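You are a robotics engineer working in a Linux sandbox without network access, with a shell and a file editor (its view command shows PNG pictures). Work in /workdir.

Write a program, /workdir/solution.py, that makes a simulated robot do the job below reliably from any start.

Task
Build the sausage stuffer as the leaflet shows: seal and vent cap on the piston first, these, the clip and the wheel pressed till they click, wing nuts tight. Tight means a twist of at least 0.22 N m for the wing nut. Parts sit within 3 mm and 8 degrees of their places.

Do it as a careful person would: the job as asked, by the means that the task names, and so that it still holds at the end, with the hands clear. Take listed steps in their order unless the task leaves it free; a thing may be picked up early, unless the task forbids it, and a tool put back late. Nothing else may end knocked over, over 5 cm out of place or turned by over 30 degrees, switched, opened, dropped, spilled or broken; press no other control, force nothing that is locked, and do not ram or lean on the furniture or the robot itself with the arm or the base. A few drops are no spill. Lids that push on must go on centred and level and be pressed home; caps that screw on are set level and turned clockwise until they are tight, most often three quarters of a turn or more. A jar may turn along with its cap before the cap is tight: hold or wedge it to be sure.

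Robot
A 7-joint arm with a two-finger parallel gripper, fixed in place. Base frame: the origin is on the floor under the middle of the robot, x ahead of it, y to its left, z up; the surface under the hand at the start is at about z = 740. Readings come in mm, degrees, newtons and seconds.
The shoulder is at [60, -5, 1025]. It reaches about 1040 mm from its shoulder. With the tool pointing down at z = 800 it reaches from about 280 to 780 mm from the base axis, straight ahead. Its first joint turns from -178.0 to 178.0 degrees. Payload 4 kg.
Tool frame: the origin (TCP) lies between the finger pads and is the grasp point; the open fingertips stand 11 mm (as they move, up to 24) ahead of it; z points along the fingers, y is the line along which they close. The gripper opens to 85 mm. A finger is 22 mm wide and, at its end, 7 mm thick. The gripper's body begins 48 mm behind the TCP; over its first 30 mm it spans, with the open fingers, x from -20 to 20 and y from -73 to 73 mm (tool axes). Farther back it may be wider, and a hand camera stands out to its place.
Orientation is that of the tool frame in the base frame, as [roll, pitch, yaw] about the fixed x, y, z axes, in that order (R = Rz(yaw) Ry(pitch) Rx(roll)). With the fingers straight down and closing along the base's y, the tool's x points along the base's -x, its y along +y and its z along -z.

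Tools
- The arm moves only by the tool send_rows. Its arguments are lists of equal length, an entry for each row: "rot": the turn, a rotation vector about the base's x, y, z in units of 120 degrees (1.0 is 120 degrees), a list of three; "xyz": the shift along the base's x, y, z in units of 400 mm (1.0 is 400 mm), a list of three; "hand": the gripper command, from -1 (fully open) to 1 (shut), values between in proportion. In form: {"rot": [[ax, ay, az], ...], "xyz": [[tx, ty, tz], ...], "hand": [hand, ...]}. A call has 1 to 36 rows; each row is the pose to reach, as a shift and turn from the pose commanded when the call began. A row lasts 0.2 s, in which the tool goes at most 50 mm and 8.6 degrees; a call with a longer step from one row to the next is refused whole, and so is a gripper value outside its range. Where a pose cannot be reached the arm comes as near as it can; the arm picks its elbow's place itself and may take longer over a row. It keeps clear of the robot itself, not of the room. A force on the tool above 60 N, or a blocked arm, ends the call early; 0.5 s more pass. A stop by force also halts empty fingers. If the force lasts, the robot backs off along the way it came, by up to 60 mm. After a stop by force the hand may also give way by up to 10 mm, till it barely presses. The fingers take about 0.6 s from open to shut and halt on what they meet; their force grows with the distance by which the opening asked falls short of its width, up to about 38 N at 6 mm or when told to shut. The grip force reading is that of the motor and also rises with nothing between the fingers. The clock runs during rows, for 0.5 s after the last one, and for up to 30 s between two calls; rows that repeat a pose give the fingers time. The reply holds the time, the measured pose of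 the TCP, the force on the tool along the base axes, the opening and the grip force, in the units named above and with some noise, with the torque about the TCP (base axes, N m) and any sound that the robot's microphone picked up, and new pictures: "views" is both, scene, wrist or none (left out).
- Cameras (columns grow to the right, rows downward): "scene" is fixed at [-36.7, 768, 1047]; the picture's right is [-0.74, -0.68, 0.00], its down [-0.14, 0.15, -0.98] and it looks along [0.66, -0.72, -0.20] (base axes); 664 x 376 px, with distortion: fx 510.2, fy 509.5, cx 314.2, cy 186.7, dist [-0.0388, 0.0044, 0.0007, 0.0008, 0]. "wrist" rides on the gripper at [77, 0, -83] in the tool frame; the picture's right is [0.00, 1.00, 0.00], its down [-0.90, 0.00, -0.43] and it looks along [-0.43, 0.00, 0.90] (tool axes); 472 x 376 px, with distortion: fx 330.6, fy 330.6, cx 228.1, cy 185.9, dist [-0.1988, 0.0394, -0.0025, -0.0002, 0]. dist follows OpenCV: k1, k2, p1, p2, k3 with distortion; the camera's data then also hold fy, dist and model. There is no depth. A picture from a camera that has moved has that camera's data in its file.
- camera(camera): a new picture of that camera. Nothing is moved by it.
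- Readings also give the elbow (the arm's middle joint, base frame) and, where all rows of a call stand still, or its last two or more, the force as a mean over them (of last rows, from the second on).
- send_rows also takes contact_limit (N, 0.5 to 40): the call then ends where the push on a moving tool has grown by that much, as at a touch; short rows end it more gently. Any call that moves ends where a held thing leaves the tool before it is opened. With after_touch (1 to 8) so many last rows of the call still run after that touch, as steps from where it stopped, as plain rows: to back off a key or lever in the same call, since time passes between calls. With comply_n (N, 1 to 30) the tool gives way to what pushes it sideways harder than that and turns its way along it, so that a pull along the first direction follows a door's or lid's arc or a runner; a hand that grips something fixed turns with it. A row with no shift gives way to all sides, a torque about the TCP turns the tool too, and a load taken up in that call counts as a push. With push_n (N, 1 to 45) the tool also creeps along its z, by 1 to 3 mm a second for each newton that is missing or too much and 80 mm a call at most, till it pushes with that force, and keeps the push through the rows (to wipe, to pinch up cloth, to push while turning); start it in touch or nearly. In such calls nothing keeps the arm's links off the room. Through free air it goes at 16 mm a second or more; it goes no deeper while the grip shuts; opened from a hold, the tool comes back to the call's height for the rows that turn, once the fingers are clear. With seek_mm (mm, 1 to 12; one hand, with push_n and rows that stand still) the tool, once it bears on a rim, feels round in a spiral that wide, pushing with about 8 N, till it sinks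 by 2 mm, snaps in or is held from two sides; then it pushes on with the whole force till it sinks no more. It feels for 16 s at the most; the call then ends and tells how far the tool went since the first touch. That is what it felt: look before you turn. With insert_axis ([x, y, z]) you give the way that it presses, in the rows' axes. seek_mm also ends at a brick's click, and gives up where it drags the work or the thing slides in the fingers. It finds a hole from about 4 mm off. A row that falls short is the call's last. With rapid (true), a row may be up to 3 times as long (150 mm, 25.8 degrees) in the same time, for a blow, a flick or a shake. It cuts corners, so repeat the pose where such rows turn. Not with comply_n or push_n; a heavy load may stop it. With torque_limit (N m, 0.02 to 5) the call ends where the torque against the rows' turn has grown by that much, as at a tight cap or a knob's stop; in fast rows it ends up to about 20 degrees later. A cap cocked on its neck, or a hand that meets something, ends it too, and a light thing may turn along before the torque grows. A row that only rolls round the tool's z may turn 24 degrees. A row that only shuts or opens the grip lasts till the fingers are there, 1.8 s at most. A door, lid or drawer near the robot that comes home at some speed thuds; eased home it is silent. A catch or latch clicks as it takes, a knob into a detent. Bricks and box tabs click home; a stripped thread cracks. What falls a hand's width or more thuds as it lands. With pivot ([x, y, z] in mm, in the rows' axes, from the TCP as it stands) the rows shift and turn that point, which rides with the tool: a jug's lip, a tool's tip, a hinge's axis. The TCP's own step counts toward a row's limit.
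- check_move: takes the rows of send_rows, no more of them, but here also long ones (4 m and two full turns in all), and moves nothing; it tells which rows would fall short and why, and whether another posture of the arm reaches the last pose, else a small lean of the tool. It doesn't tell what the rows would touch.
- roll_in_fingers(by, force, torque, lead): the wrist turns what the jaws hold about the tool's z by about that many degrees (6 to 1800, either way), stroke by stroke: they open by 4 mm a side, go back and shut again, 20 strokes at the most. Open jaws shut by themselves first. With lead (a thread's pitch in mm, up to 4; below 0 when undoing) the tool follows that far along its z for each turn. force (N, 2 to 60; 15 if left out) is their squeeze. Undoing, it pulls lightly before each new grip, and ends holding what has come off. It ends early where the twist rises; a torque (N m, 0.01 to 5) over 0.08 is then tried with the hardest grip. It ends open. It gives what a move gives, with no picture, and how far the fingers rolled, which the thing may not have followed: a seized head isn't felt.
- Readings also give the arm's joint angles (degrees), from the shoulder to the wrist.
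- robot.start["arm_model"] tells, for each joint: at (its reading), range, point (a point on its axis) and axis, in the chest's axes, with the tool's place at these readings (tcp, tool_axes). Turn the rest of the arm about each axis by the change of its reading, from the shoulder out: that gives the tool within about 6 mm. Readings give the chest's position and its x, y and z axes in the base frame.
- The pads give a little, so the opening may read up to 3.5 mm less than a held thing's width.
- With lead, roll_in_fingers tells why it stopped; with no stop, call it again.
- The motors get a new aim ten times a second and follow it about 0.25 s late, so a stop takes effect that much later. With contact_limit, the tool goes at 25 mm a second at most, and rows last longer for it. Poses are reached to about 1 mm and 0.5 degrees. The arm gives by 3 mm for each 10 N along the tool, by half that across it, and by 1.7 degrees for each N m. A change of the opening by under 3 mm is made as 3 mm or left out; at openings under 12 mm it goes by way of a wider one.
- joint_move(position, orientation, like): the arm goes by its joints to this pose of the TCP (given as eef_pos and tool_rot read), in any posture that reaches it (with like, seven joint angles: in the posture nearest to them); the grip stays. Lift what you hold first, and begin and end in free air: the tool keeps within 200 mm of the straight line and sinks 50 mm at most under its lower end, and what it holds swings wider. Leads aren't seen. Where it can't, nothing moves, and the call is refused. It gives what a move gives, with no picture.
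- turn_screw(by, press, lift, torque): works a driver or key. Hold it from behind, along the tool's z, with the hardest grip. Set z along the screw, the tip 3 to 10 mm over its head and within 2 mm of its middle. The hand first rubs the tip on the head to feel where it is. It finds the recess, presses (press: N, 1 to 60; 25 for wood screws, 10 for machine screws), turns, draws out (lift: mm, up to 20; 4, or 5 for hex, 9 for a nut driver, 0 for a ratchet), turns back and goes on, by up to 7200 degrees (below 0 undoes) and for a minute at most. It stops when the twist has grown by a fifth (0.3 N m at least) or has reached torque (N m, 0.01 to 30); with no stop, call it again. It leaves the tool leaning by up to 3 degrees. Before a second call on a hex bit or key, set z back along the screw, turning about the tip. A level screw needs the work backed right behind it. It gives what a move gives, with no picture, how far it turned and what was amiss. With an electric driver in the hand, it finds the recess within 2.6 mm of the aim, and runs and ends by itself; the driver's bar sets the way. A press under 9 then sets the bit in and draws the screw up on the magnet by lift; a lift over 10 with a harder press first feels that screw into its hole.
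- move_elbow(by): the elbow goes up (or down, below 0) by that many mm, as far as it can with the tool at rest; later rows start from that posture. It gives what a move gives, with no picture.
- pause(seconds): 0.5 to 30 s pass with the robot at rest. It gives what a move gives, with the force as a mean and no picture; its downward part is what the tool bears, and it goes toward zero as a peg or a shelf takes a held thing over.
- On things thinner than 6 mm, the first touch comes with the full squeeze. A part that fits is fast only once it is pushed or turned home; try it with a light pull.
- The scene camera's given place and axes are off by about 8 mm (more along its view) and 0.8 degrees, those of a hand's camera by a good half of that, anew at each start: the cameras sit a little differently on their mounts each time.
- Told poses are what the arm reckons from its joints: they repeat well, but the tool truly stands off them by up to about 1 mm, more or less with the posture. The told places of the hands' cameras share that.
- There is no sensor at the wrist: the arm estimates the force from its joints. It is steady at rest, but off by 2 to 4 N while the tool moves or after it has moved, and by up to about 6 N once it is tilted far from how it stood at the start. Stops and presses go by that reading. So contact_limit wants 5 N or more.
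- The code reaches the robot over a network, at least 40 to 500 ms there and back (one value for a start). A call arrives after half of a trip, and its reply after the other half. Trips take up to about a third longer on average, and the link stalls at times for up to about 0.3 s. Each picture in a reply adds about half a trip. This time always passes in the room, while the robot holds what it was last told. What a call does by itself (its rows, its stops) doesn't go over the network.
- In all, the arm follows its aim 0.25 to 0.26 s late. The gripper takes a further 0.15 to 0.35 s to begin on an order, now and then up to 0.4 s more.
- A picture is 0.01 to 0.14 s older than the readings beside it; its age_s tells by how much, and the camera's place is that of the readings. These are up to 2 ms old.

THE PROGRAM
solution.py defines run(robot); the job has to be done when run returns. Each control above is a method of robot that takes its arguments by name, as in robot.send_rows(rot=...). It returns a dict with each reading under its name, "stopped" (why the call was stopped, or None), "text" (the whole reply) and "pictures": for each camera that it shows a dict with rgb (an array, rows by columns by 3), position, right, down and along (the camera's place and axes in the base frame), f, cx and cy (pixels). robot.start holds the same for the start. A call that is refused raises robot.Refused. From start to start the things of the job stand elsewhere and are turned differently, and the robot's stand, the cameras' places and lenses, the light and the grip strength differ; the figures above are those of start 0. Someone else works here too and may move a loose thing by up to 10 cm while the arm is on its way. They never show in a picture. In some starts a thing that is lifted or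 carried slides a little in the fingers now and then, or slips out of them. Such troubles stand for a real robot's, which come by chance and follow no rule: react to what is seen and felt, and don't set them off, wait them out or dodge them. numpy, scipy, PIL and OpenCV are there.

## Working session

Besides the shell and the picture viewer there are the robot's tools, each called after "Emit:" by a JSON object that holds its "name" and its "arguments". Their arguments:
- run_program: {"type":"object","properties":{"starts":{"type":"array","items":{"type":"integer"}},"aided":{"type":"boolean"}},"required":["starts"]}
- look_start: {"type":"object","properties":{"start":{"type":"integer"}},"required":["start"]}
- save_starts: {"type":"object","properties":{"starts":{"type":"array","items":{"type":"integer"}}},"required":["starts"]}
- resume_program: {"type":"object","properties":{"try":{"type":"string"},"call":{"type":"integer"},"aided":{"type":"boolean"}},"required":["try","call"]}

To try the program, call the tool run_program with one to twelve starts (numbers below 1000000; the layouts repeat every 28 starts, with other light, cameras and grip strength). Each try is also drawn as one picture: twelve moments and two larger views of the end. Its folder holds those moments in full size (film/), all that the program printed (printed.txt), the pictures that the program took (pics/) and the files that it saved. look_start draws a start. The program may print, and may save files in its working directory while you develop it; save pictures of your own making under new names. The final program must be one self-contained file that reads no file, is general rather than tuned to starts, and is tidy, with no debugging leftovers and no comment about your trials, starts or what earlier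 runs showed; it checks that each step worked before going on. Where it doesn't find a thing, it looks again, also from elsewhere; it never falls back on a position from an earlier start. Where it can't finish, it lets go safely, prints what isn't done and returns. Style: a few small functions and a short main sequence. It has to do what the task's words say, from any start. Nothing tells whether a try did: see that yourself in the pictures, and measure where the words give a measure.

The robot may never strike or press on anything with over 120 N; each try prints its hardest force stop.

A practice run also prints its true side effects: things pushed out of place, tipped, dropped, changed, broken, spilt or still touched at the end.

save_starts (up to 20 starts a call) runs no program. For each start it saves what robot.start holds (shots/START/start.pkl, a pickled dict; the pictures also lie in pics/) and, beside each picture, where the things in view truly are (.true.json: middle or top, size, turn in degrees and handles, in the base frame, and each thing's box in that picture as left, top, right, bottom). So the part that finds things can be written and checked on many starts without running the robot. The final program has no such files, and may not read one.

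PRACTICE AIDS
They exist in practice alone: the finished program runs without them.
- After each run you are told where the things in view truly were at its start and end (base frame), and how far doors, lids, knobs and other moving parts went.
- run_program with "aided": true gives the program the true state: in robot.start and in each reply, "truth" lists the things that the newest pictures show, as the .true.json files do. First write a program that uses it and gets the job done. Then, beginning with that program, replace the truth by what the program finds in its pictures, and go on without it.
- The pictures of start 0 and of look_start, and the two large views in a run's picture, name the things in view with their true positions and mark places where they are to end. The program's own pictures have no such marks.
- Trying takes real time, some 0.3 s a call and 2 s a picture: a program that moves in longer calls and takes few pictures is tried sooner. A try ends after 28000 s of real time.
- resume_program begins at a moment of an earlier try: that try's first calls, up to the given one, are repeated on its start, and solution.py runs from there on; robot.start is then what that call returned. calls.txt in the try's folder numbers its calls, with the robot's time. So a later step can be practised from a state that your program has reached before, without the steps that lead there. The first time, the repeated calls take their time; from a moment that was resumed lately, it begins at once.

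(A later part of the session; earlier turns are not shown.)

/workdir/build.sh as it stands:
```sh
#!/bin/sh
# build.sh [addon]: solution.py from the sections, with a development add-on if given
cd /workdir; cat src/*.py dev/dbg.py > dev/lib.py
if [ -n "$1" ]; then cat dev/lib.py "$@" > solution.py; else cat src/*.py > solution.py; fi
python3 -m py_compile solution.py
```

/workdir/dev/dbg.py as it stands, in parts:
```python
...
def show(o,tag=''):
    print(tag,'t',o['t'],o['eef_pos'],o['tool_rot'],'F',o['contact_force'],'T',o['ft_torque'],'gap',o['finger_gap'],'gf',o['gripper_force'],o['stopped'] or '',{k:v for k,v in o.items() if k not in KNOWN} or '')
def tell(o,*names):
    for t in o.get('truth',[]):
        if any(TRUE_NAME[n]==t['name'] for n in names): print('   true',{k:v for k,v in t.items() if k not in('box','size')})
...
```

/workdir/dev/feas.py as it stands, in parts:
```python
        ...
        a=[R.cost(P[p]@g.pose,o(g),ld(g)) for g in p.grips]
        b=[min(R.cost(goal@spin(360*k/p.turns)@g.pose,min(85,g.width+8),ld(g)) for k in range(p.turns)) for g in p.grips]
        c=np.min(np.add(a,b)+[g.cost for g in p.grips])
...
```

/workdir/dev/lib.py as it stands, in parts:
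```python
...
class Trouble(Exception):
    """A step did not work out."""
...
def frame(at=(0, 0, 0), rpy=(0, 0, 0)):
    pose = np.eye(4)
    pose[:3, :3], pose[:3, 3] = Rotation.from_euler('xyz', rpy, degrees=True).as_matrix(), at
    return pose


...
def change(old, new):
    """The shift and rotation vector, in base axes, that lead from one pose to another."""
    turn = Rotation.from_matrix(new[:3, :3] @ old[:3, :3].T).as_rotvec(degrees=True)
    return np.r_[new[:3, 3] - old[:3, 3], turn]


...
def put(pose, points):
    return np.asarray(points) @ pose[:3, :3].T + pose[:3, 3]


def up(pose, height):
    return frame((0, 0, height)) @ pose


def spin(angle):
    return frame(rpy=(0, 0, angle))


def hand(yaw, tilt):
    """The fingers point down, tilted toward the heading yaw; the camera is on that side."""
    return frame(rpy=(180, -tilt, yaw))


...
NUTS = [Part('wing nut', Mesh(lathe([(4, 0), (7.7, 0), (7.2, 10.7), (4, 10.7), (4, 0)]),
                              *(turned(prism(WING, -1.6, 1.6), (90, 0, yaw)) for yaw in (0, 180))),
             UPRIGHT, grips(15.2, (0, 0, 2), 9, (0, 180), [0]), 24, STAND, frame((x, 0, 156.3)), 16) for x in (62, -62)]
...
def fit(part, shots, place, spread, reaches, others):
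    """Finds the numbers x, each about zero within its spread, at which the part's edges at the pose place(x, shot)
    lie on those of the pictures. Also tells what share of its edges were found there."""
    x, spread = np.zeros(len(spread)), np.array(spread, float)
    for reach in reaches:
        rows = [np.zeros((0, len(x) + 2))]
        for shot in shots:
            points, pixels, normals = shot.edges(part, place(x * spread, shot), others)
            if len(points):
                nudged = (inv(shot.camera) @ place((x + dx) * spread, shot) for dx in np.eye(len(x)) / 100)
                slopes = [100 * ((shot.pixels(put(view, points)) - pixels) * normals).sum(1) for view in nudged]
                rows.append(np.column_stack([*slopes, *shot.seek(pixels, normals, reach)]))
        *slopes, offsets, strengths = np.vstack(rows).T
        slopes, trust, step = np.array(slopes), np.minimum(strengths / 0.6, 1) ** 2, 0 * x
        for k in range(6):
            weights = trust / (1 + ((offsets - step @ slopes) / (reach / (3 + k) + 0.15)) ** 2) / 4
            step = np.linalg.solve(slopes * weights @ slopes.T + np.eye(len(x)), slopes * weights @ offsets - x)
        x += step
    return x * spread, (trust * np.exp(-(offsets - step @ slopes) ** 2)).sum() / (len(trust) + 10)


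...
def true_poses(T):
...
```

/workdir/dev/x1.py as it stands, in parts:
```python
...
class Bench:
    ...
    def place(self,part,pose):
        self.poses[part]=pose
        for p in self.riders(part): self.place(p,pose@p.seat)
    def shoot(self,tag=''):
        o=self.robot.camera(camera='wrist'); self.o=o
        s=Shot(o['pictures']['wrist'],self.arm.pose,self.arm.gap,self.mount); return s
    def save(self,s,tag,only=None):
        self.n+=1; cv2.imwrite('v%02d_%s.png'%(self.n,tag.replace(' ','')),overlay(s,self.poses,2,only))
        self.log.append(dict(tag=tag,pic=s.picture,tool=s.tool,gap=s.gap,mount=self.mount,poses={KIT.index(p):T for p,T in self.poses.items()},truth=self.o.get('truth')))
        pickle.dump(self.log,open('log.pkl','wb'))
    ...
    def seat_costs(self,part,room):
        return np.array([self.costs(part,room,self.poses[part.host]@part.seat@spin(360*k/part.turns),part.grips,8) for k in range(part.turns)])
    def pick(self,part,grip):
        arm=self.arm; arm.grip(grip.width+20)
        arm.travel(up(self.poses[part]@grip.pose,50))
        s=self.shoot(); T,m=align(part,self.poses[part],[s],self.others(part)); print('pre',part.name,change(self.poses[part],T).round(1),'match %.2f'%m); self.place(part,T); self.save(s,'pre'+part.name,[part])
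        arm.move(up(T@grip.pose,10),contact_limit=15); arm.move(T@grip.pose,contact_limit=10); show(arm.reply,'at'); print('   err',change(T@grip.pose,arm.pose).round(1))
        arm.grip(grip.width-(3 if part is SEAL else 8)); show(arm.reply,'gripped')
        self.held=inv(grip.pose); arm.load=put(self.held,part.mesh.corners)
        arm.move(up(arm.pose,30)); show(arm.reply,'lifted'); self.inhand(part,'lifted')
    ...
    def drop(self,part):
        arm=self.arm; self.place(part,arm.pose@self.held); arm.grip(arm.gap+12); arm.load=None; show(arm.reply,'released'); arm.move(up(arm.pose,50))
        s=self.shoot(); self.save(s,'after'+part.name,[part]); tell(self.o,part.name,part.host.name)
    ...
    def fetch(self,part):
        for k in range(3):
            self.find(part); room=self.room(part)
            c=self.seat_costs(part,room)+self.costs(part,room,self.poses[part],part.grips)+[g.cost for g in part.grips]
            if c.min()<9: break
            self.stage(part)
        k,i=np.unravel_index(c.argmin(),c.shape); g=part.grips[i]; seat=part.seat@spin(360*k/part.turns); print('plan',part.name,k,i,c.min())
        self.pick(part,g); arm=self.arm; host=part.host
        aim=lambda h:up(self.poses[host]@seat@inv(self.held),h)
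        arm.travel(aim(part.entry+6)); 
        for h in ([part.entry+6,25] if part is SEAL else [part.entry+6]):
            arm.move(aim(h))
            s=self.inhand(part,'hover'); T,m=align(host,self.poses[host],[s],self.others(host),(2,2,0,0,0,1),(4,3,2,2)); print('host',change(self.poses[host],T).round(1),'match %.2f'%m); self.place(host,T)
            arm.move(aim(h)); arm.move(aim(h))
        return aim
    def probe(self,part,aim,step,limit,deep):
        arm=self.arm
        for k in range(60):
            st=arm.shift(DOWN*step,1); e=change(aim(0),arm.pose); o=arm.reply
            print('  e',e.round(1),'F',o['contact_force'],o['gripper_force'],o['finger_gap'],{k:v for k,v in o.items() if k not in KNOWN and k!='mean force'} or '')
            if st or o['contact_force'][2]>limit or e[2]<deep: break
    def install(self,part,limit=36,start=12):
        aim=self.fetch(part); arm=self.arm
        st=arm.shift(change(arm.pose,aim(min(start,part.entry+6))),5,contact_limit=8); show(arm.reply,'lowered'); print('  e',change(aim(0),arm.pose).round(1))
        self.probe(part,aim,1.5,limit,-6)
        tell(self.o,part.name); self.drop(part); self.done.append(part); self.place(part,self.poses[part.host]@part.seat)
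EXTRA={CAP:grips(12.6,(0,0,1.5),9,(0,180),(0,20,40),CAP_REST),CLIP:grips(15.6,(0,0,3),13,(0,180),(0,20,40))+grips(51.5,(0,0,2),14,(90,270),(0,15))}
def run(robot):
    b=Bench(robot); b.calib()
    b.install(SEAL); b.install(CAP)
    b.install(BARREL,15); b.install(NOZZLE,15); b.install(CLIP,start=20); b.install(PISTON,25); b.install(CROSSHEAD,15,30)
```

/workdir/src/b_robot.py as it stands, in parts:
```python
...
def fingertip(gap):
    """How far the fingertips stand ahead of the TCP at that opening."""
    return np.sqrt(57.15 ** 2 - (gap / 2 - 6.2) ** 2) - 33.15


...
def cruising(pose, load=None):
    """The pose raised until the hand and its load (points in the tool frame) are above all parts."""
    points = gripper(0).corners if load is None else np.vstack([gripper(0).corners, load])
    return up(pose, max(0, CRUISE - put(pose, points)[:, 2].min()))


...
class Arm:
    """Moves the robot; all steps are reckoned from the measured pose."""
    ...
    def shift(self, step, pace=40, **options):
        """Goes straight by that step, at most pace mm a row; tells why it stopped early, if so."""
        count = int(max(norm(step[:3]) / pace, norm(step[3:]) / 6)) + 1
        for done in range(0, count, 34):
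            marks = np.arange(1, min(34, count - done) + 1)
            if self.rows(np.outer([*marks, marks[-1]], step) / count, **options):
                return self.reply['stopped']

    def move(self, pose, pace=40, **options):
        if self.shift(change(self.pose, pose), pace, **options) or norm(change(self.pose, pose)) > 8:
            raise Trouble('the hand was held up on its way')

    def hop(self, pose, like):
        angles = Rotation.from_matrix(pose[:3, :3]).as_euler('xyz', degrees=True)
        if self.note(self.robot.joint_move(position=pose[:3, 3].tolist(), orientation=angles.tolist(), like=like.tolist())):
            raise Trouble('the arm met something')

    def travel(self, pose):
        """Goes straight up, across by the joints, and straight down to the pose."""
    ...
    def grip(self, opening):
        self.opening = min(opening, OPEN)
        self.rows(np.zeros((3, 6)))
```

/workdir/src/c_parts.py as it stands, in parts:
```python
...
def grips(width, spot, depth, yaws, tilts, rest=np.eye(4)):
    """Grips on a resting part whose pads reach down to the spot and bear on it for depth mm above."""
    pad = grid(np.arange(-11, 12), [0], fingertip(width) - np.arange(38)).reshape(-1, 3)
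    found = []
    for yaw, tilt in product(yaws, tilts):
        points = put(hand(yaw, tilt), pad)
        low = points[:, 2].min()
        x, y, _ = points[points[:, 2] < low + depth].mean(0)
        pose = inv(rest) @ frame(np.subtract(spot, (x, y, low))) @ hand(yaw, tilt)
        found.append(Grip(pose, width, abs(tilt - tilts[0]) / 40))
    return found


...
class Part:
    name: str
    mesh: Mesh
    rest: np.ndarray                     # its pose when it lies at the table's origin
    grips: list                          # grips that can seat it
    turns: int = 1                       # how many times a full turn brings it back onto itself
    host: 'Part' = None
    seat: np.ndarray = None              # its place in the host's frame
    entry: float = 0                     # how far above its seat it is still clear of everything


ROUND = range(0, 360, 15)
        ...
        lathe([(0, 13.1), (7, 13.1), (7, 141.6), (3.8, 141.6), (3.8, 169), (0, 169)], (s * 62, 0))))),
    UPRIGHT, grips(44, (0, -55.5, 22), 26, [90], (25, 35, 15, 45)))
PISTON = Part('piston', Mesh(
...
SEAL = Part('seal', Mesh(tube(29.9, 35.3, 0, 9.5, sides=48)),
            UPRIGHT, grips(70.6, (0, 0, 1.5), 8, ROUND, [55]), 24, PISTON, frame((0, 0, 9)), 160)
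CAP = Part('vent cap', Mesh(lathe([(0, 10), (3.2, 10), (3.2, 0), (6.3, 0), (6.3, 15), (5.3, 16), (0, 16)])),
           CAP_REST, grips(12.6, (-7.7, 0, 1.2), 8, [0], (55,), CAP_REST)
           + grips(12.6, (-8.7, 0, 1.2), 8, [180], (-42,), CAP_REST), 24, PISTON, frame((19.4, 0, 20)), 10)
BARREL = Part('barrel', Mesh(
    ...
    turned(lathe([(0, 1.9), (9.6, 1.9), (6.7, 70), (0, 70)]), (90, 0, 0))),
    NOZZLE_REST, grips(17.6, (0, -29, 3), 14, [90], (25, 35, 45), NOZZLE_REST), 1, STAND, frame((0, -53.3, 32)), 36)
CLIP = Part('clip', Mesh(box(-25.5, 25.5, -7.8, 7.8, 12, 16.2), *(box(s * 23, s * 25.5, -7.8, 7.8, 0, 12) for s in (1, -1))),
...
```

View /workdir/tmp/a.png

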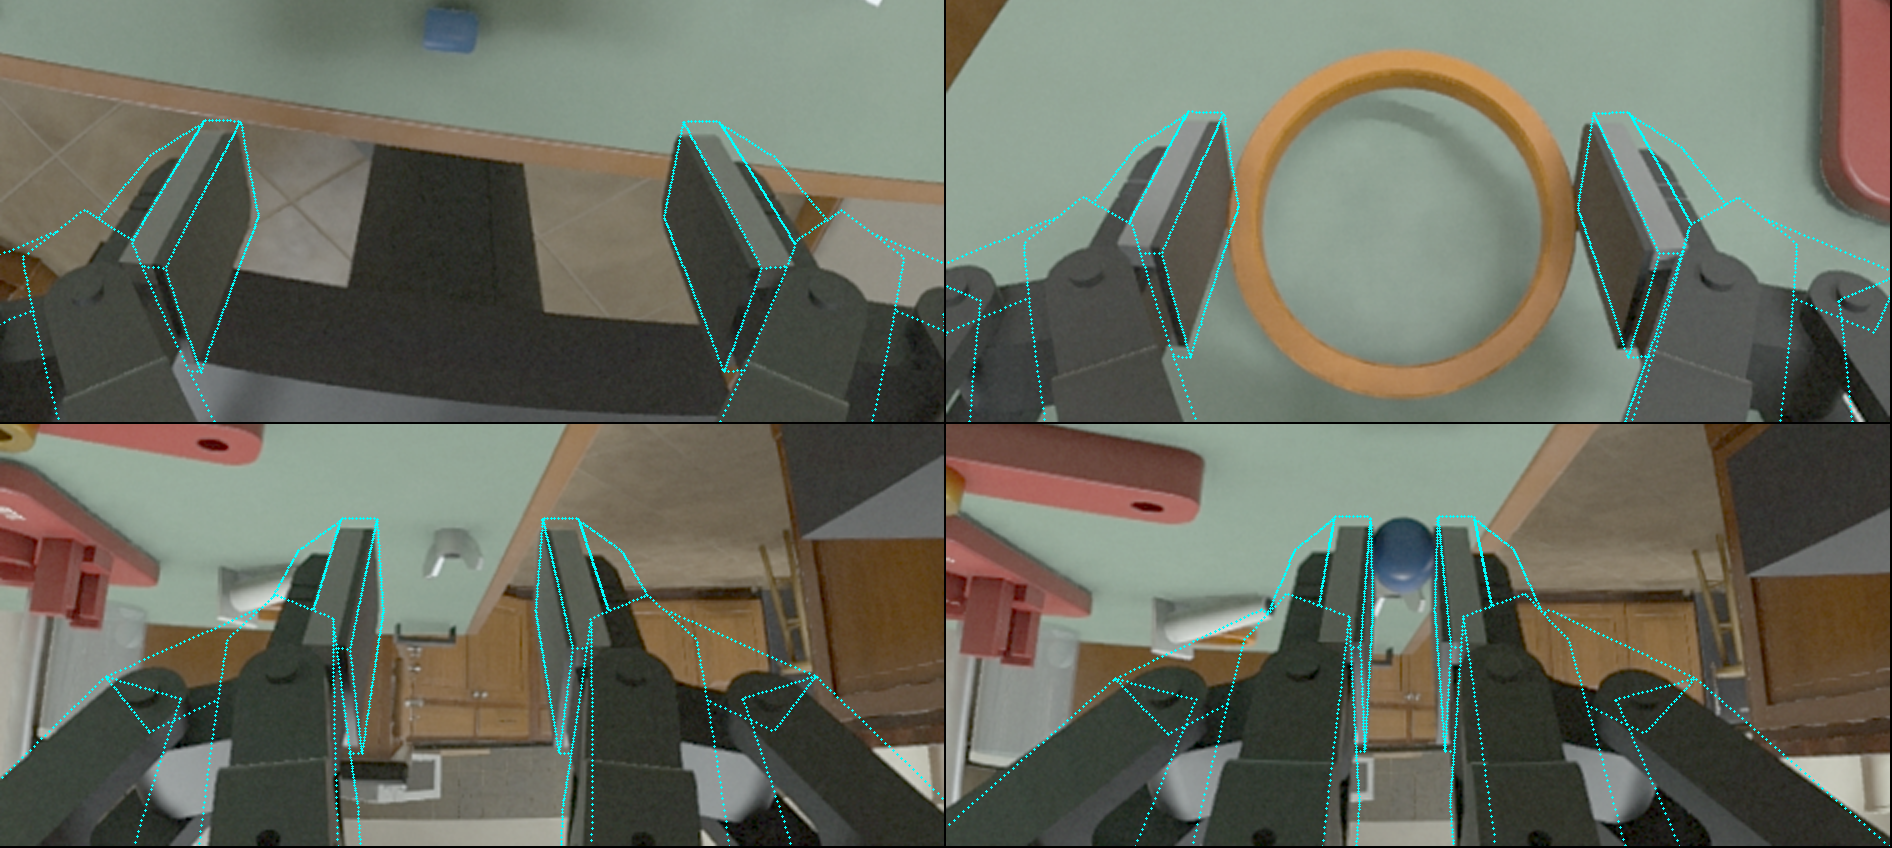

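```bash
cd /workdir; python3 - <<'EOF'
s=open('src/c_parts.py').read()
s=s.replace('''    """Grips on a resting part whose pads reach down to the spot and bear on it for depth mm above."""''','''    """Grips on a resting part whose pads reach down to the spot (turned by the yaw) and bear on depth mm above it."""''')
s=s.replace("points = put(hand(yaw, tilt), pad)","points = put(hand(0, tilt), pad)")
s=s.replace("pose = inv(rest) @ frame(np.subtract(spot, (x, y, low))) @ hand(yaw, tilt)","pose = inv(rest) @ spin(yaw) @ frame(np.subtract(spot, (x, y, low))) @ hand(0, tilt)")
s=s.replace("grips(44, (0, -55.5, 22)","grips(44, (-55.5, 0, 22)").replace("grips(17.6, (0, -29, 3)","grips(17.6, (-29, 0, 3)")
s=s.replace("grips(70.6, (0, 0, 1.5), 8, ROUND, [55])","[g for y in (32.5, -32.5) for g in grips(5.4, (0, y, 3), 6.5, ROUND, [50])]")
s=s.replace("(-7.7, 0, 1.2)","(-4, 0, 1.2)").replace("(-8.7, 0, 1.2)","(4.5, 0, 1.2)")
s=s.replace("    entry: float = 0                     # how far above its seat it is still clear of everything\n","    entry: float = 0                     # how far above its seat it is still clear of everything\n    short: float = 0                     # how far above its seat the fingers have to let go of it\n")
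s=s.replace("frame((0, 0, 9)), 160)","frame((0, 0, 9)), 160, 8.5)").replace("frame((19.4, 0, 20)), 10)","frame((19.4, 0, 20)), 10, 4)")
open('src/c_parts.py','w').write(s)
s=open('dev/x1.py').read()
s=s.replace("self.poses[part.host]@part.seat@spin(360*k/part.turns),part.grips,8)","up(self.poses[part.host],part.short)@part.seat@spin(360*k/part.turns),part.grips,8)")
s=s.replace("arm.grip(grip.width-(3 if part is SEAL else 8))","arm.grip(max(0,grip.width-8))")
s=s.replace("""        self.probe(part,aim,1.5,limit,-6)
        tell(self.o,part.name); self.drop(part); self.done.append(part)""","""        self.probe(part,aim,1.5,limit,-6)
        T=arm.pose; self.drop(part)
        if part in (SEAL,CAP): self.tamp(part,T)
        self.done.append(part)""")
s=s.replace("EXTRA={","""    def tamp(self,part,T):
        arm=self.arm; gap=59 if part is SEAL else 0; top=put(self.poses[part.host]@part.seat,(0,0,part.mesh.corners[:,2].max()))
        R=T.copy(); R[:3,3]=0
        if part is SEAL: R=hand(np.degrees(np.arctan2(top[1],top[0]-60)),56)
        c=min((put(R,(x,0,fingertip(gap))) for x in (11,-11)),key=lambda p:p[2]); aim=lambda h:up(frame(top-c)@R,h)
        arm.move(cruising(arm.pose)); arm.grip(gap); arm.travel(aim(25)); s=self.shoot(); self.save(s,'pretamp',[part]); tell(self.o,part.name,'piston'); arm.move(aim(12))
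        self.probe(part,aim,1.5,33,-6); arm.move(aim(50)); s=self.shoot(); self.save(s,'tamped',[part]); tell(self.o,part.name,'piston')
EXTRA={""")
s=s.replace("    b.install(SEAL); b.install(CAP)","    b.install(SEAL,8,18); b.install(CAP,8)")
open('dev/x1.py','w').write(s)
open('dev/dbg.py','a').write('''_note=Arm.note
def note(self,reply):
    if reply['stopped'] or 'out of reach' in reply['text']: show(reply,'STOP')
    return _note(self,reply)
Arm.note=note
''')
EOF
./build.sh dev/x1.py; cd dev; sed -i 's/R.cost(goal@spin/R.cost(up(goal,p.short)@spin/' feas.py; python3 feas.py 2
```

```text
2 slide 0 seal 1.1  cap 1.3 rrel 1.3 zzle 1.1 clip 0.8 ston 0.2 head 0.8  nut 1.2  nut 1.1 heel 0.2
```

Emit:
{"name": "run_program", "arguments": {"starts": [2], "aided": true}}

```text
start 2: the program crashed; ended at 74 s after 35 calls; force stops 0; side effects: none; picture: runs/012_start2/film.png
truly, at the start (base frame, mm): stuffer stand middle [570.0, 229.0, 824.0], turned -89.0 degrees; stuffer barrel middle [622.0, 481.0, 797.0], turned -168.0 degrees; stuffing nozzle middle [434.0, 298.0, 751.0], turned -60.0 degrees; stuffer piston middle [665.0, -61.0, 822.0], turned -70.0 degrees; stuffer crosshead middle [477.0, 75.0, 751.0], turned 160.0 degrees; nozzle clip middle [345.0, 500.0, 748.0], turned 170.0 degrees; piston seal middle [463.0, 414.0, 745.0], turned 154.0 degrees; vent cap middle [352.0, 52.0, 746.0], turned 95.0 degrees; wing nut middle [395.0, -58.0, 750.0], turned 76.0 degrees; wing nut middle [341.0, 221.0, 750.0], turned -134.0 degrees; hand wheel middle [550.0, -95.0, 752.0], turned 28.0 degrees; yellow sprouting tier middle [431.0, -205.0, 761.0], turned 61.0 degrees; orange sprouting tier middle [606.0, -229.0, 761.0], turned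 11.0 degrees; siphon cap middle [453.0, -343.0, 751.0], turned -89.0 degrees; wooden lid knob middle [383.0, -359.0, 754.0], turned -89.0 degrees; sprouter catch bowl middle [579.0, -401.0, 765.0], turned -89.0 degrees
truly, at the end (base frame, mm): stuffer stand middle [570.0, 229.0, 824.0], turned -89.0 degrees; stuffer barrel middle [622.0, 481.0, 797.0], turned -168.0 degrees; stuffing nozzle middle [434.0, 298.0, 751.0], turned -60.0 degrees; stuffer piston middle [665.0, -61.0, 822.0], turned -70.0 degrees; stuffer crosshead middle [477.0, 75.0, 751.0], turned 160.0 degrees; nozzle clip middle [345.0, 500.0, 748.0], turned 170.0 degrees; piston seal middle [462.0, 417.0, 745.0], turned 152.0 degrees; vent cap middle [352.0, 52.0, 746.0], turned 95.0 degrees; wing nut middle [395.0, -58.0, 750.0], turned 76.0 degrees; wing nut middle [341.0, 221.0, 750.0], turned -134.0 degrees; hand wheel middle [550.0, -95.0, 752.0], turned 28.0 degrees; leaflet middle [818.0, 232.0, 873.0], turned -89.0 degrees
calib [579.3 229.9 740.0 | 0.0 0.0 -89.3] [-0.96  3.81 -3.2   0.24  0.16 -0.17] 0.7215379233118988
find seal [462.5 415.2 740.0 | 0.0 0.0 158.3] vs truth [-0.5  1.2  0.   0.   0.   4.3] match 0.68
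plan seal 12 15 0.9860573040446768
pre seal [ 0.1 -0.1  0.   0.   0.   0.4] match 0.78
at t 71.5 [439.7, 441.4, 766.8] [-179.9, -49.9, 23.5] F [-0.6, -0.5, -0.3] T [0.1, -0.13, 0.17] gap 25.9 gf 0.1  
   err [-0.3  0.7  0.   0.   0.1 -0.1]
gripped t 73.1 [439.7, 441.3, 766.8] [-179.9, -49.9, 23.5] F [-0.4, -0.6, -0.5] T [0.11, -0.16, 0.02] gap 6.0 gf 37.9  {'mean force': [-0.48, -0.49, -0.41]}
STOP t 74.2 [439.4, 440.9, 797.1] [-179.6, -50.2, 23.4] F [-0.1, 0.0, -1.4] T [0.14, -0.28, 0.07] gap 0.0 gf 32.3 stopped in row 2: the held thing left the tool; the commanded pose is now the measured one {'stopped in row 2': 'the held thing left the tool; the commanded pose is now the measured one'}
Traceback (most recent call last):
  File "solution.py", line 645, in run
    b.install(SEAL,8,18); b.install(CAP,8)
    ~~~~~~~~~^^^^^^^^^^^
  File "solution.py", line 629, in install
    aim=self.fetch(part); arm=self.arm
  File "solution.py", line 614, in fetch
    self.pick(part,g); arm=self.arm; host=part.host
    ~~~~~~~~~^^^^^^^^
  File "solution.py", line 579, in pick
    arm.move(up(arm.pose,30)); show(arm.reply,'lifted'); self.inhand(part,'lifted')
    ~~~~~~~~^^^^^^^^^^^^^^^^^
  File "solution.py", line 244, in move
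    raise Trouble('the hand was held up on its way')
<run_path>.Trouble: the hand was held up on its way
```

```bash
cd /workdir; python3 - <<'EOF'
s=open('dev/x1.py').read()
s=s.replace("    def install(self,part,limit=36,start=12):\n","""    def install(self,part,*a,**k):
        for n in range(4):
            try: return self.install1(part,*a,**k)
            except Trouble as e:
                print('TROUBLE',e); self.arm.load=None; self.arm.move(up(self.arm.pose,30)); self.arm.grip(85); self.shoot(); tell(self.o,part.name)
                T=true_poses(self.o['truth'])
                if part in T and part not in NUTS: self.place(part,T[part])
    def install1(self,part,limit=36,start=12):
""")
open('dev/x1.py','w').write(s)
EOF
./build.sh dev/x1.py
```

```text
(no output)
```

Emit:
{"name": "run_program", "arguments": {"starts": [2], "aided": true}}

```text
start 2: the program crashed; ended at 78 s after 39 calls; force stops 0; side effects: none; picture: runs/013_start2/film.png
truly, at the start (base frame, mm): stuffer stand middle [570.0, 229.0, 824.0], turned -89.0 degrees; stuffer barrel middle [622.0, 481.0, 797.0], turned -168.0 degrees; stuffing nozzle middle [434.0, 298.0, 751.0], turned -60.0 degrees; stuffer piston middle [665.0, -61.0, 822.0], turned -70.0 degrees; stuffer crosshead middle [477.0, 75.0, 751.0], turned 160.0 degrees; nozzle clip middle [345.0, 500.0, 748.0], turned 170.0 degrees; piston seal middle [463.0, 414.0, 745.0], turned 154.0 degrees; vent cap middle [352.0, 52.0, 746.0], turned 95.0 degrees; wing nut middle [395.0, -58.0, 750.0], turned 76.0 degrees; wing nut middle [341.0, 221.0, 750.0], turned -134.0 degrees; hand wheel middle [550.0, -95.0, 752.0], turned 28.0 degrees; yellow sprouting tier middle [431.0, -205.0,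 761.0], turned 61.0 degrees; orange sprouting tier middle [606.0, -229.0, 761.0], turned 11.0 degrees; siphon cap middle [453.0, -343.0, 751.0], turned -89.0 degrees; wooden lid knob middle [383.0, -359.0, 754.0], turned -89.0 degrees; sprouter catch bowl middle [579.0, -401.0, 765.0], turned -89.0 degrees
truly, at the end (base frame, mm): stuffer stand middle [570.0, 229.0, 824.0], turned -89.0 degrees; stuffer barrel middle [622.0, 481.0, 797.0], turned -168.0 degrees; stuffing nozzle middle [434.0, 298.0, 751.0], turned -60.0 degrees; stuffer piston middle [665.0, -61.0, 822.0], turned -70.0 degrees; stuffer crosshead middle [477.0, 75.0, 751.0], turned 160.0 degrees; nozzle clip middle [345.0, 500.0, 748.0], turned 170.0 degrees; piston seal middle [518.0, 362.0, 745.0], turned 146.0 degrees; vent cap middle [352.0, 52.0, 746.0], turned 95.0 degrees; wing nut middle [395.0, -58.0, 750.0], turned 76.0 degrees; wing nut middle [341.0, 221.0, 750.0], turned -134.0 degrees; hand wheel middle [550.0, -95.0, 752.0], turned 28.0 degrees; leaflet middle [818.0, 232.0, 873.0], turned -89.0 degrees
uth [-0.5  1.4  0.   0.   0.   4.4] match 0.71
plan seal 12 15 0.9864246559310591
pre seal [-0.3 -0.2  0.   0.   0.   2.9] match 0.75
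at t 70.8 [438.4, 439.6, 766.4] [-180.0, -49.9, 26.4] F [-1.2, -0.1, -0.1] T [0.09, -0.32, -0.03] gap 25.9 gf 0.0  
   err [-0.1 -0.1 -0.4 -0.   0.1  0.1]
gripped t 72.4 [438.1, 439.5, 766.4] [-179.8, -50.4, 26.2] F [-1.2, 0.3, -0.2] T [-0.11, -0.29, -0.09] gap 6.0 gf 38.2  {'mean force': [-1.18, 0.25, -0.19]}
lifted t 73.5 [438.0, 440.0, 796.2] [-179.9, -50.1, 25.9] F [0.3, 0.5, -1.3] T [-0.04, -0.43, -0.02] gap 6.0 gf 38.2  
inhand seal [-0.7 -0.2  0.4  0.5 -0.1  0.1] match 0.64
   true {'name': 'piston seal', 'centre': [461.0, 415.0, 775.0], 'yaw': 152.0, 'tilt': 0, 'foot_top_z': [770.0, 780.0]}
   est [461.5 415.8 768.4 | -0.3 -0.3 161.3]
STOP t 77.2 [531.9, 347.8, 971.7] [179.0, -50.3, 13.5] F [4.6, -6.7, -1.5] T [0.42, -0.01, 0.48] gap 0.0 gf 32.1 the held thing left the tool; the commanded pose is now the measured one {'heard': 'thud, thud'}
TROUBLE the arm met something
Traceback (most recent call last):
  File "solution.py", line 630, in install
    try: return self.install1(part,*a,**k)
                ~~~~~~~~~~~~~^^^^^^^^^^^^^
  File "solution.py", line 636, in install1
    aim=self.fetch(part); arm=self.arm
  File "solution.py", line 616, in fetch
    arm.travel(aim(part.entry+6));
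    ~~~~~~~~~~^^^^^^^^^^^^^^^^^^^
  File "solution.py", line 259, in travel
    self.hop(drawn_in(cruising(posture(q), self.load)), q)
    ~~~~~~~~^^^^^^^^^^^^^^^^^^^^^^^^^^^^^^^^^^^^^^^^^^^^^^
  File "solution.py", line 249, in hop
    raise Trouble('the arm met something')
<run_path>.Trouble: the arm met something

During handling of the above exception, another exception occurred:

Traceback (most recent call last):
  File "solution.py", line 652, in run
    b.install(SEAL,8,18); b.install(CAP,8)
    ~~~~~~~~~^^^^^^^^^^^
  File "solution.py", line 632, in install
    print('TROUBLE',e); self.arm.load=None; self.arm.move(up(self.arm.pose,30)); self.arm.grip(85); self.shoot(); tell(self.o,part.name)
                                            ~~~~~~~~~~~~~^^^^^^^^^^^^^^^^^^^^^^
  File "solution.py", line 244, in move
    raise Trouble('the hand was held up on its way')
<run_path>.Trouble: the hand was held up on its way
```

```bash
cd /workdir; python3 - <<'EOF'
s=open('src/b_robot.py').read()
a=s.index("    def move(self, pose"); b=s.index("    def hop(")
s=s[:a]+'''    def move(self, pose, within=3, **options):
        for _ in range(3):
            if self.shift(change(self.pose, pose), **options):
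                break
            if norm(change(self.pose, pose)) < within:
                return
        if self.reply['stopped'] or norm(change(self.pose, pose)) > 5:
            raise Trouble(self.reply['stopped'] or 'a pose was out of reach')

'''+s[b:]
s=s.replace("raise Trouble('the arm met something')","raise Trouble(self.reply['stopped'])")
open('src/b_robot.py','w').write(s)
s=open('dev/x1.py').read()
s=s.replace("arm.move(aim(h)); arm.move(aim(h))","arm.move(aim(h),.4)").replace("arm.move(T@grip.pose,contact_limit=10)","arm.move(T@grip.pose,.6,contact_limit=10)").replace("range(4):\n            try","range(6):\n            try")
open('dev/x1.py','w').write(s)
EOF
./build.sh dev/x1.py
```

```text
(no output)
```

Emit:
{"name": "run_program", "arguments": {"starts": [2,30], "aided": true}}

```text
start 2: the program crashed; ended at 172 s after 107 calls; force stops 0; side effects: none; picture: runs/014_start2/film.png
truly, at the start (base frame, mm): stuffer stand middle [570.0, 229.0, 824.0], turned -89.0 degrees; stuffer barrel middle [622.0, 481.0, 797.0], turned -168.0 degrees; stuffing nozzle middle [434.0, 298.0, 751.0], turned -60.0 degrees; stuffer piston middle [665.0, -61.0, 822.0], turned -70.0 degrees; stuffer crosshead middle [477.0, 75.0, 751.0], turned 160.0 degrees; nozzle clip middle [345.0, 500.0, 748.0], turned 170.0 degrees; piston seal middle [463.0, 414.0, 745.0], turned 154.0 degrees; vent cap middle [352.0, 52.0, 746.0], turned 95.0 degrees; wing nut middle [395.0, -58.0, 750.0], turned 76.0 degrees; wing nut middle [341.0, 221.0, 750.0], turned -134.0 degrees; hand wheel middle [550.0, -95.0, 752.0], turned 28.0 degrees; yellow sprouting tier middle [431.0, -205.0, 761.0], turned 61.0 degrees; orange sprouting tier middle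 [606.0, -229.0, 761.0], turned 11.0 degrees; siphon cap middle [453.0, -343.0, 751.0], turned -89.0 degrees; wooden lid knob middle [383.0, -359.0, 754.0], turned -89.0 degrees; sprouter catch bowl middle [579.0, -401.0, 765.0], turned -89.0 degrees
truly, at the end (base frame, mm): stuffer stand middle [570.0, 229.0, 824.0], turned -89.0 degrees; stuffer barrel middle [622.0, 481.0, 797.0], turned -168.0 degrees; stuffing nozzle middle [434.0, 298.0, 751.0], turned -60.0 degrees; stuffer piston middle [665.0, -60.0, 822.0], turned -70.0 degrees; stuffer crosshead middle [477.0, 75.0, 751.0], turned 160.0 degrees; nozzle clip middle [345.0, 500.0, 748.0], turned 170.0 degrees; piston seal middle [665.0, -60.0, 754.0], turned 104.0 degrees; vent cap middle [352.0, 52.0, 746.0], turned 95.0 degrees; wing nut middle [395.0, -58.0, 750.0], turned 76.0 degrees; wing nut middle [341.0, 221.0, 750.0], turned -134.0 degrees; hand wheel middle [550.0, -95.0, 752.0], turned 28.0 degrees; orange sprouting tier middle [606.0, -229.0, 761.0], turned 11.0 degrees; yellow sprouting tier middle [431.0, -205.0, 761.0], turned 61.0 degrees; leaflet middle [818.0, 232.0, 873.0], turned -89.0 degrees; sprouter catch bowl middle [579.0, -401.0, 765.0], turned -89.0 degrees; leaflet middle [827.0, -397.0, 873.0], turned -89.0 degrees
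1  0.  -0.6 -0.2] F [-2.7, 0.9, 13.7] 2.1 60.0 
  e [ 1.4 -0.7  0.8 -0.  -1.2 -0.2] F [-3.3, 0.4, 17.0] 2.3 60.0 
  e [ 1.7 -0.7  0.8 -0.1 -1.2 -0.3] F [-4.8, 0.6, 18.8] 3.2 60.0 
  e [ 1.3 -0.8  0.  -0.1 -1.3 -0.3] F [-5.1, 0.0, 20.8] 3.6 60.5 {'heard': 'snap'}
  e [ 1.5 -0.8  0.  -0.  -1.3 -0.2] F [-6.0, 0.8, 22.0] 4.3 60.5 
  e [ 1.7 -0.8 -0.1 -0.1 -1.6 -0.3] F [-6.3, 0.3, 24.3] 4.9 60.5 
  e [ 1.8 -0.8 -0.1 -0.1 -1.7 -0.3] F [-7.0, 0.3, 25.7] 4.9 60.7 
  e [ 2.3 -0.8 -0.5 -0.1 -1.8 -0.3] F [-8.3, 0.4, 28.7] 6.0 60.7 
  e [ 2.4 -0.8 -0.6 -0.1 -2.  -0.3] F [-7.8, 1.0, 29.9] 6.4 60.7 
  e [ 2.7 -0.8 -0.7 -0.2 -2.1 -0.3] F [-9.0, 1.2, 33.1] 6.6 61.2 
STOP t 161.9 [652.7, -59.0, 806.2] [-179.7, -53.6, -5.7] F [-0.2, 0.7, -1.5] T [-0.02, -0.48, -0.07] gap 59.3 gf 0.1 stopped in row 3: the held thing left the tool; the commanded pose is now the measured one {'stopped in row 3': 'the held thing left the tool; the commanded pose is now the measured one'}
TROUBLE stopped in row 3: the held thing left the tool; the commanded pose is now the measured one
   true {'name': 'piston seal', 'centre': [665.0, -60.0, 754.0], 'yaw': 104.0, 'tilt': 0, 'foot_top_z': [749.0, 759.0]}
find seal [665.5 -59.2 740.0 | 0.0 0.0 99.8] vs truth [ 0.5  0.8  0.   0.   0.  -4.2] match 0.36
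stage 0 48
Traceback (most recent call last):
  File "solution.py", line 657, in run
    b.install(SEAL,8,18); b.install(CAP,8)
    ~~~~~~~~~^^^^^^^^^^^
  File "solution.py", line 635, in install
    try: return self.install1(part,*a,**k)
                ~~~~~~~~~~~~~^^^^^^^^^^^^^
  File "solution.py", line 641, in install1
    aim=self.fetch(part); arm=self.arm
  File "solution.py", line 617, in fetch
    self.stage(part)
    ~~~~~~~~~~^^^^^^
  File "solution.py", line 607, in stage
    ca=self.costs(part,room,S,[g for g,c in A])+[c+g.cost for g,c in A]; opts.append((ca.min()+2*cb,S,A[ca.argmin()][0]))
                                                                                      ~~~~~~^^
ValueError: zero-size array to reduction operation minimum which has no identity

start 30: the program crashed; ended at 158 s after 110 calls; force stops 0; side effects: none; picture: runs/014_start30/film.png
truly, at the start (base frame, mm): stuffer stand middle [570.0, 229.0, 824.0], turned -89.0 degrees; stuffer barrel middle [622.0, 481.0, 797.0], turned -168.0 degrees; stuffing nozzle middle [434.0, 299.0, 751.0], turned -60.0 degrees; stuffer piston middle [665.0, -61.0, 822.0], turned -70.0 degrees; stuffer crosshead middle [477.0, 76.0, 751.0], turned 160.0 degrees; nozzle clip middle [345.0, 500.0, 748.0], turned 170.0 degrees; piston seal middle [463.0, 414.0, 745.0], turned 154.0 degrees; vent cap middle [352.0, 53.0, 746.0], turned 95.0 degrees; wing nut middle [395.0, -58.0, 750.0], turned 76.0 degrees; wing nut middle [341.0, 221.0, 750.0], turned -134.0 degrees; hand wheel middle [550.0, -95.0, 752.0], turned 28.0 degrees
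truly, at the end (base frame, mm): stuffer stand middle [570.0, 229.0, 824.0], turned -89.0 degrees; stuffer barrel middle [622.0, 481.0, 797.0], turned -168.0 degrees; stuffing nozzle middle [434.0, 299.0, 751.0], turned -60.0 degrees; stuffer piston middle [661.0, -65.0, 822.0], turned -68.0 degrees; stuffer crosshead middle [477.0, 76.0, 751.0], turned 160.0 degrees; nozzle clip middle [345.0, 500.0, 748.0], turned 170.0 degrees; piston seal middle [661.0, -65.0, 755.0], turned 108.0 degrees; vent cap middle [352.0, 53.0, 746.0], turned 95.0 degrees; wing nut middle [395.0, -58.0, 750.0], turned 76.0 degrees; wing nut middle [341.0, 221.0, 750.0], turned -134.0 degrees; hand wheel middle [550.0, -95.0, 752.0], turned 28.0 degrees; orange sprouting tier middle [606.0, -229.0, 761.0], turned 11.0 degrees; yellow sprouting tier middle [431.0, -204.0, 761.0], turned 61.0 degrees; siphon cap middle [453.0, -343.0, 751.0], turned -89.0 degrees; leaflet middle [818.0, 233.0, 873.0], turned -89.0 degrees; sprouter catch bowl middle [579.0, -401.0, 765.0], turned -89.0 degrees
 e [ 1.2  0.1 -0.8 -0.8 -0.8 -0.4] F [-4.9, 3.1, 17.3] 4.7 60.5 
  e [ 1.4  0.1 -0.9 -0.9 -0.9 -0.5] F [-5.1, 3.1, 18.6] 5.6 60.9 
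  e [ 1.7  0.1 -1.2 -1.  -1.  -0.5] F [-5.7, 3.6, 20.0] 7.0 61.2 
  e [ 2.2 -0.  -1.9 -1.1 -1.1 -0.5] F [-6.5, 3.8, 21.7] 7.3 61.2 
  e [ 2.4 -0.1 -2.  -1.3 -1.3 -0.5] F [-6.6, 3.5, 24.0] 8.5 61.5 
  e [ 2.6 -0.4 -2.2 -1.3 -1.4 -0.4] F [-7.7, 3.5, 25.8] 9.0 61.5 
  e [ 2.7 -0.6 -1.9 -1.4 -1.5 -0.3] F [-9.0, 3.5, 28.4] 9.9 61.2 
  e [ 3.1 -0.7 -2.  -1.5 -1.7 -0.3] F [-8.5, 3.0, 29.2] 11.4 61.2 
  e [ 3.4 -0.7 -2.1 -1.6 -1.8 -0.4] F [-8.8, 3.1, 30.9] 11.4 61.2 
  e [ 3.8 -0.9 -2.3 -1.7 -1.9 -0.3] F [-9.9, 3.5, 34.0] 12.2 61.5 
STOP t 148.1 [651.8, -58.5, 805.3] [-177.2, -53.9, -7.5] F [1.3, 3.0, 2.2] T [-0.03, 0.3, -0.24] gap 58.8 gf 0.1 stopped in row 3: the held thing left the tool; the commanded pose is now the measured one {'stopped in row 3': 'the held thing left the tool; the commanded pose is now the measured one'}
TROUBLE stopped in row 3: the held thing left the tool; the commanded pose is now the measured one
   true {'name': 'piston seal', 'centre': [661.0, -65.0, 755.0], 'yaw': 108.0, 'tilt': 0, 'foot_top_z': [750.0, 760.0]}
find seal [659.8 -65.2 740.0 | 0.0 0.0 108.2] vs truth [-1.2 -0.2  0.   0.   0.   0.2] match 0.45
stage 0 48
Traceback (most recent call last):
  File "solution.py", line 657, in run
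    b.install(SEAL,8,18); b.install(CAP,8)
    ~~~~~~~~~^^^^^^^^^^^
  File "solution.py", line 635, in install
    try: return self.install1(part,*a,**k)
                ~~~~~~~~~~~~~^^^^^^^^^^^^^
  File "solution.py", line 641, in install1
    aim=self.fetch(part); arm=self.arm
  File "solution.py", line 617, in fetch
    self.stage(part)
    ~~~~~~~~~~^^^^^^
  File "solution.py", line 607, in stage
    ca=self.costs(part,room,S,[g for g,c in A])+[c+g.cost for g,c in A]; opts.append((ca.min()+2*cb,S,A[ca.argmin()][0]))
                                                                                      ~~~~~~^^
ValueError: zero-size array to reduction operation minimum which has no identity
```

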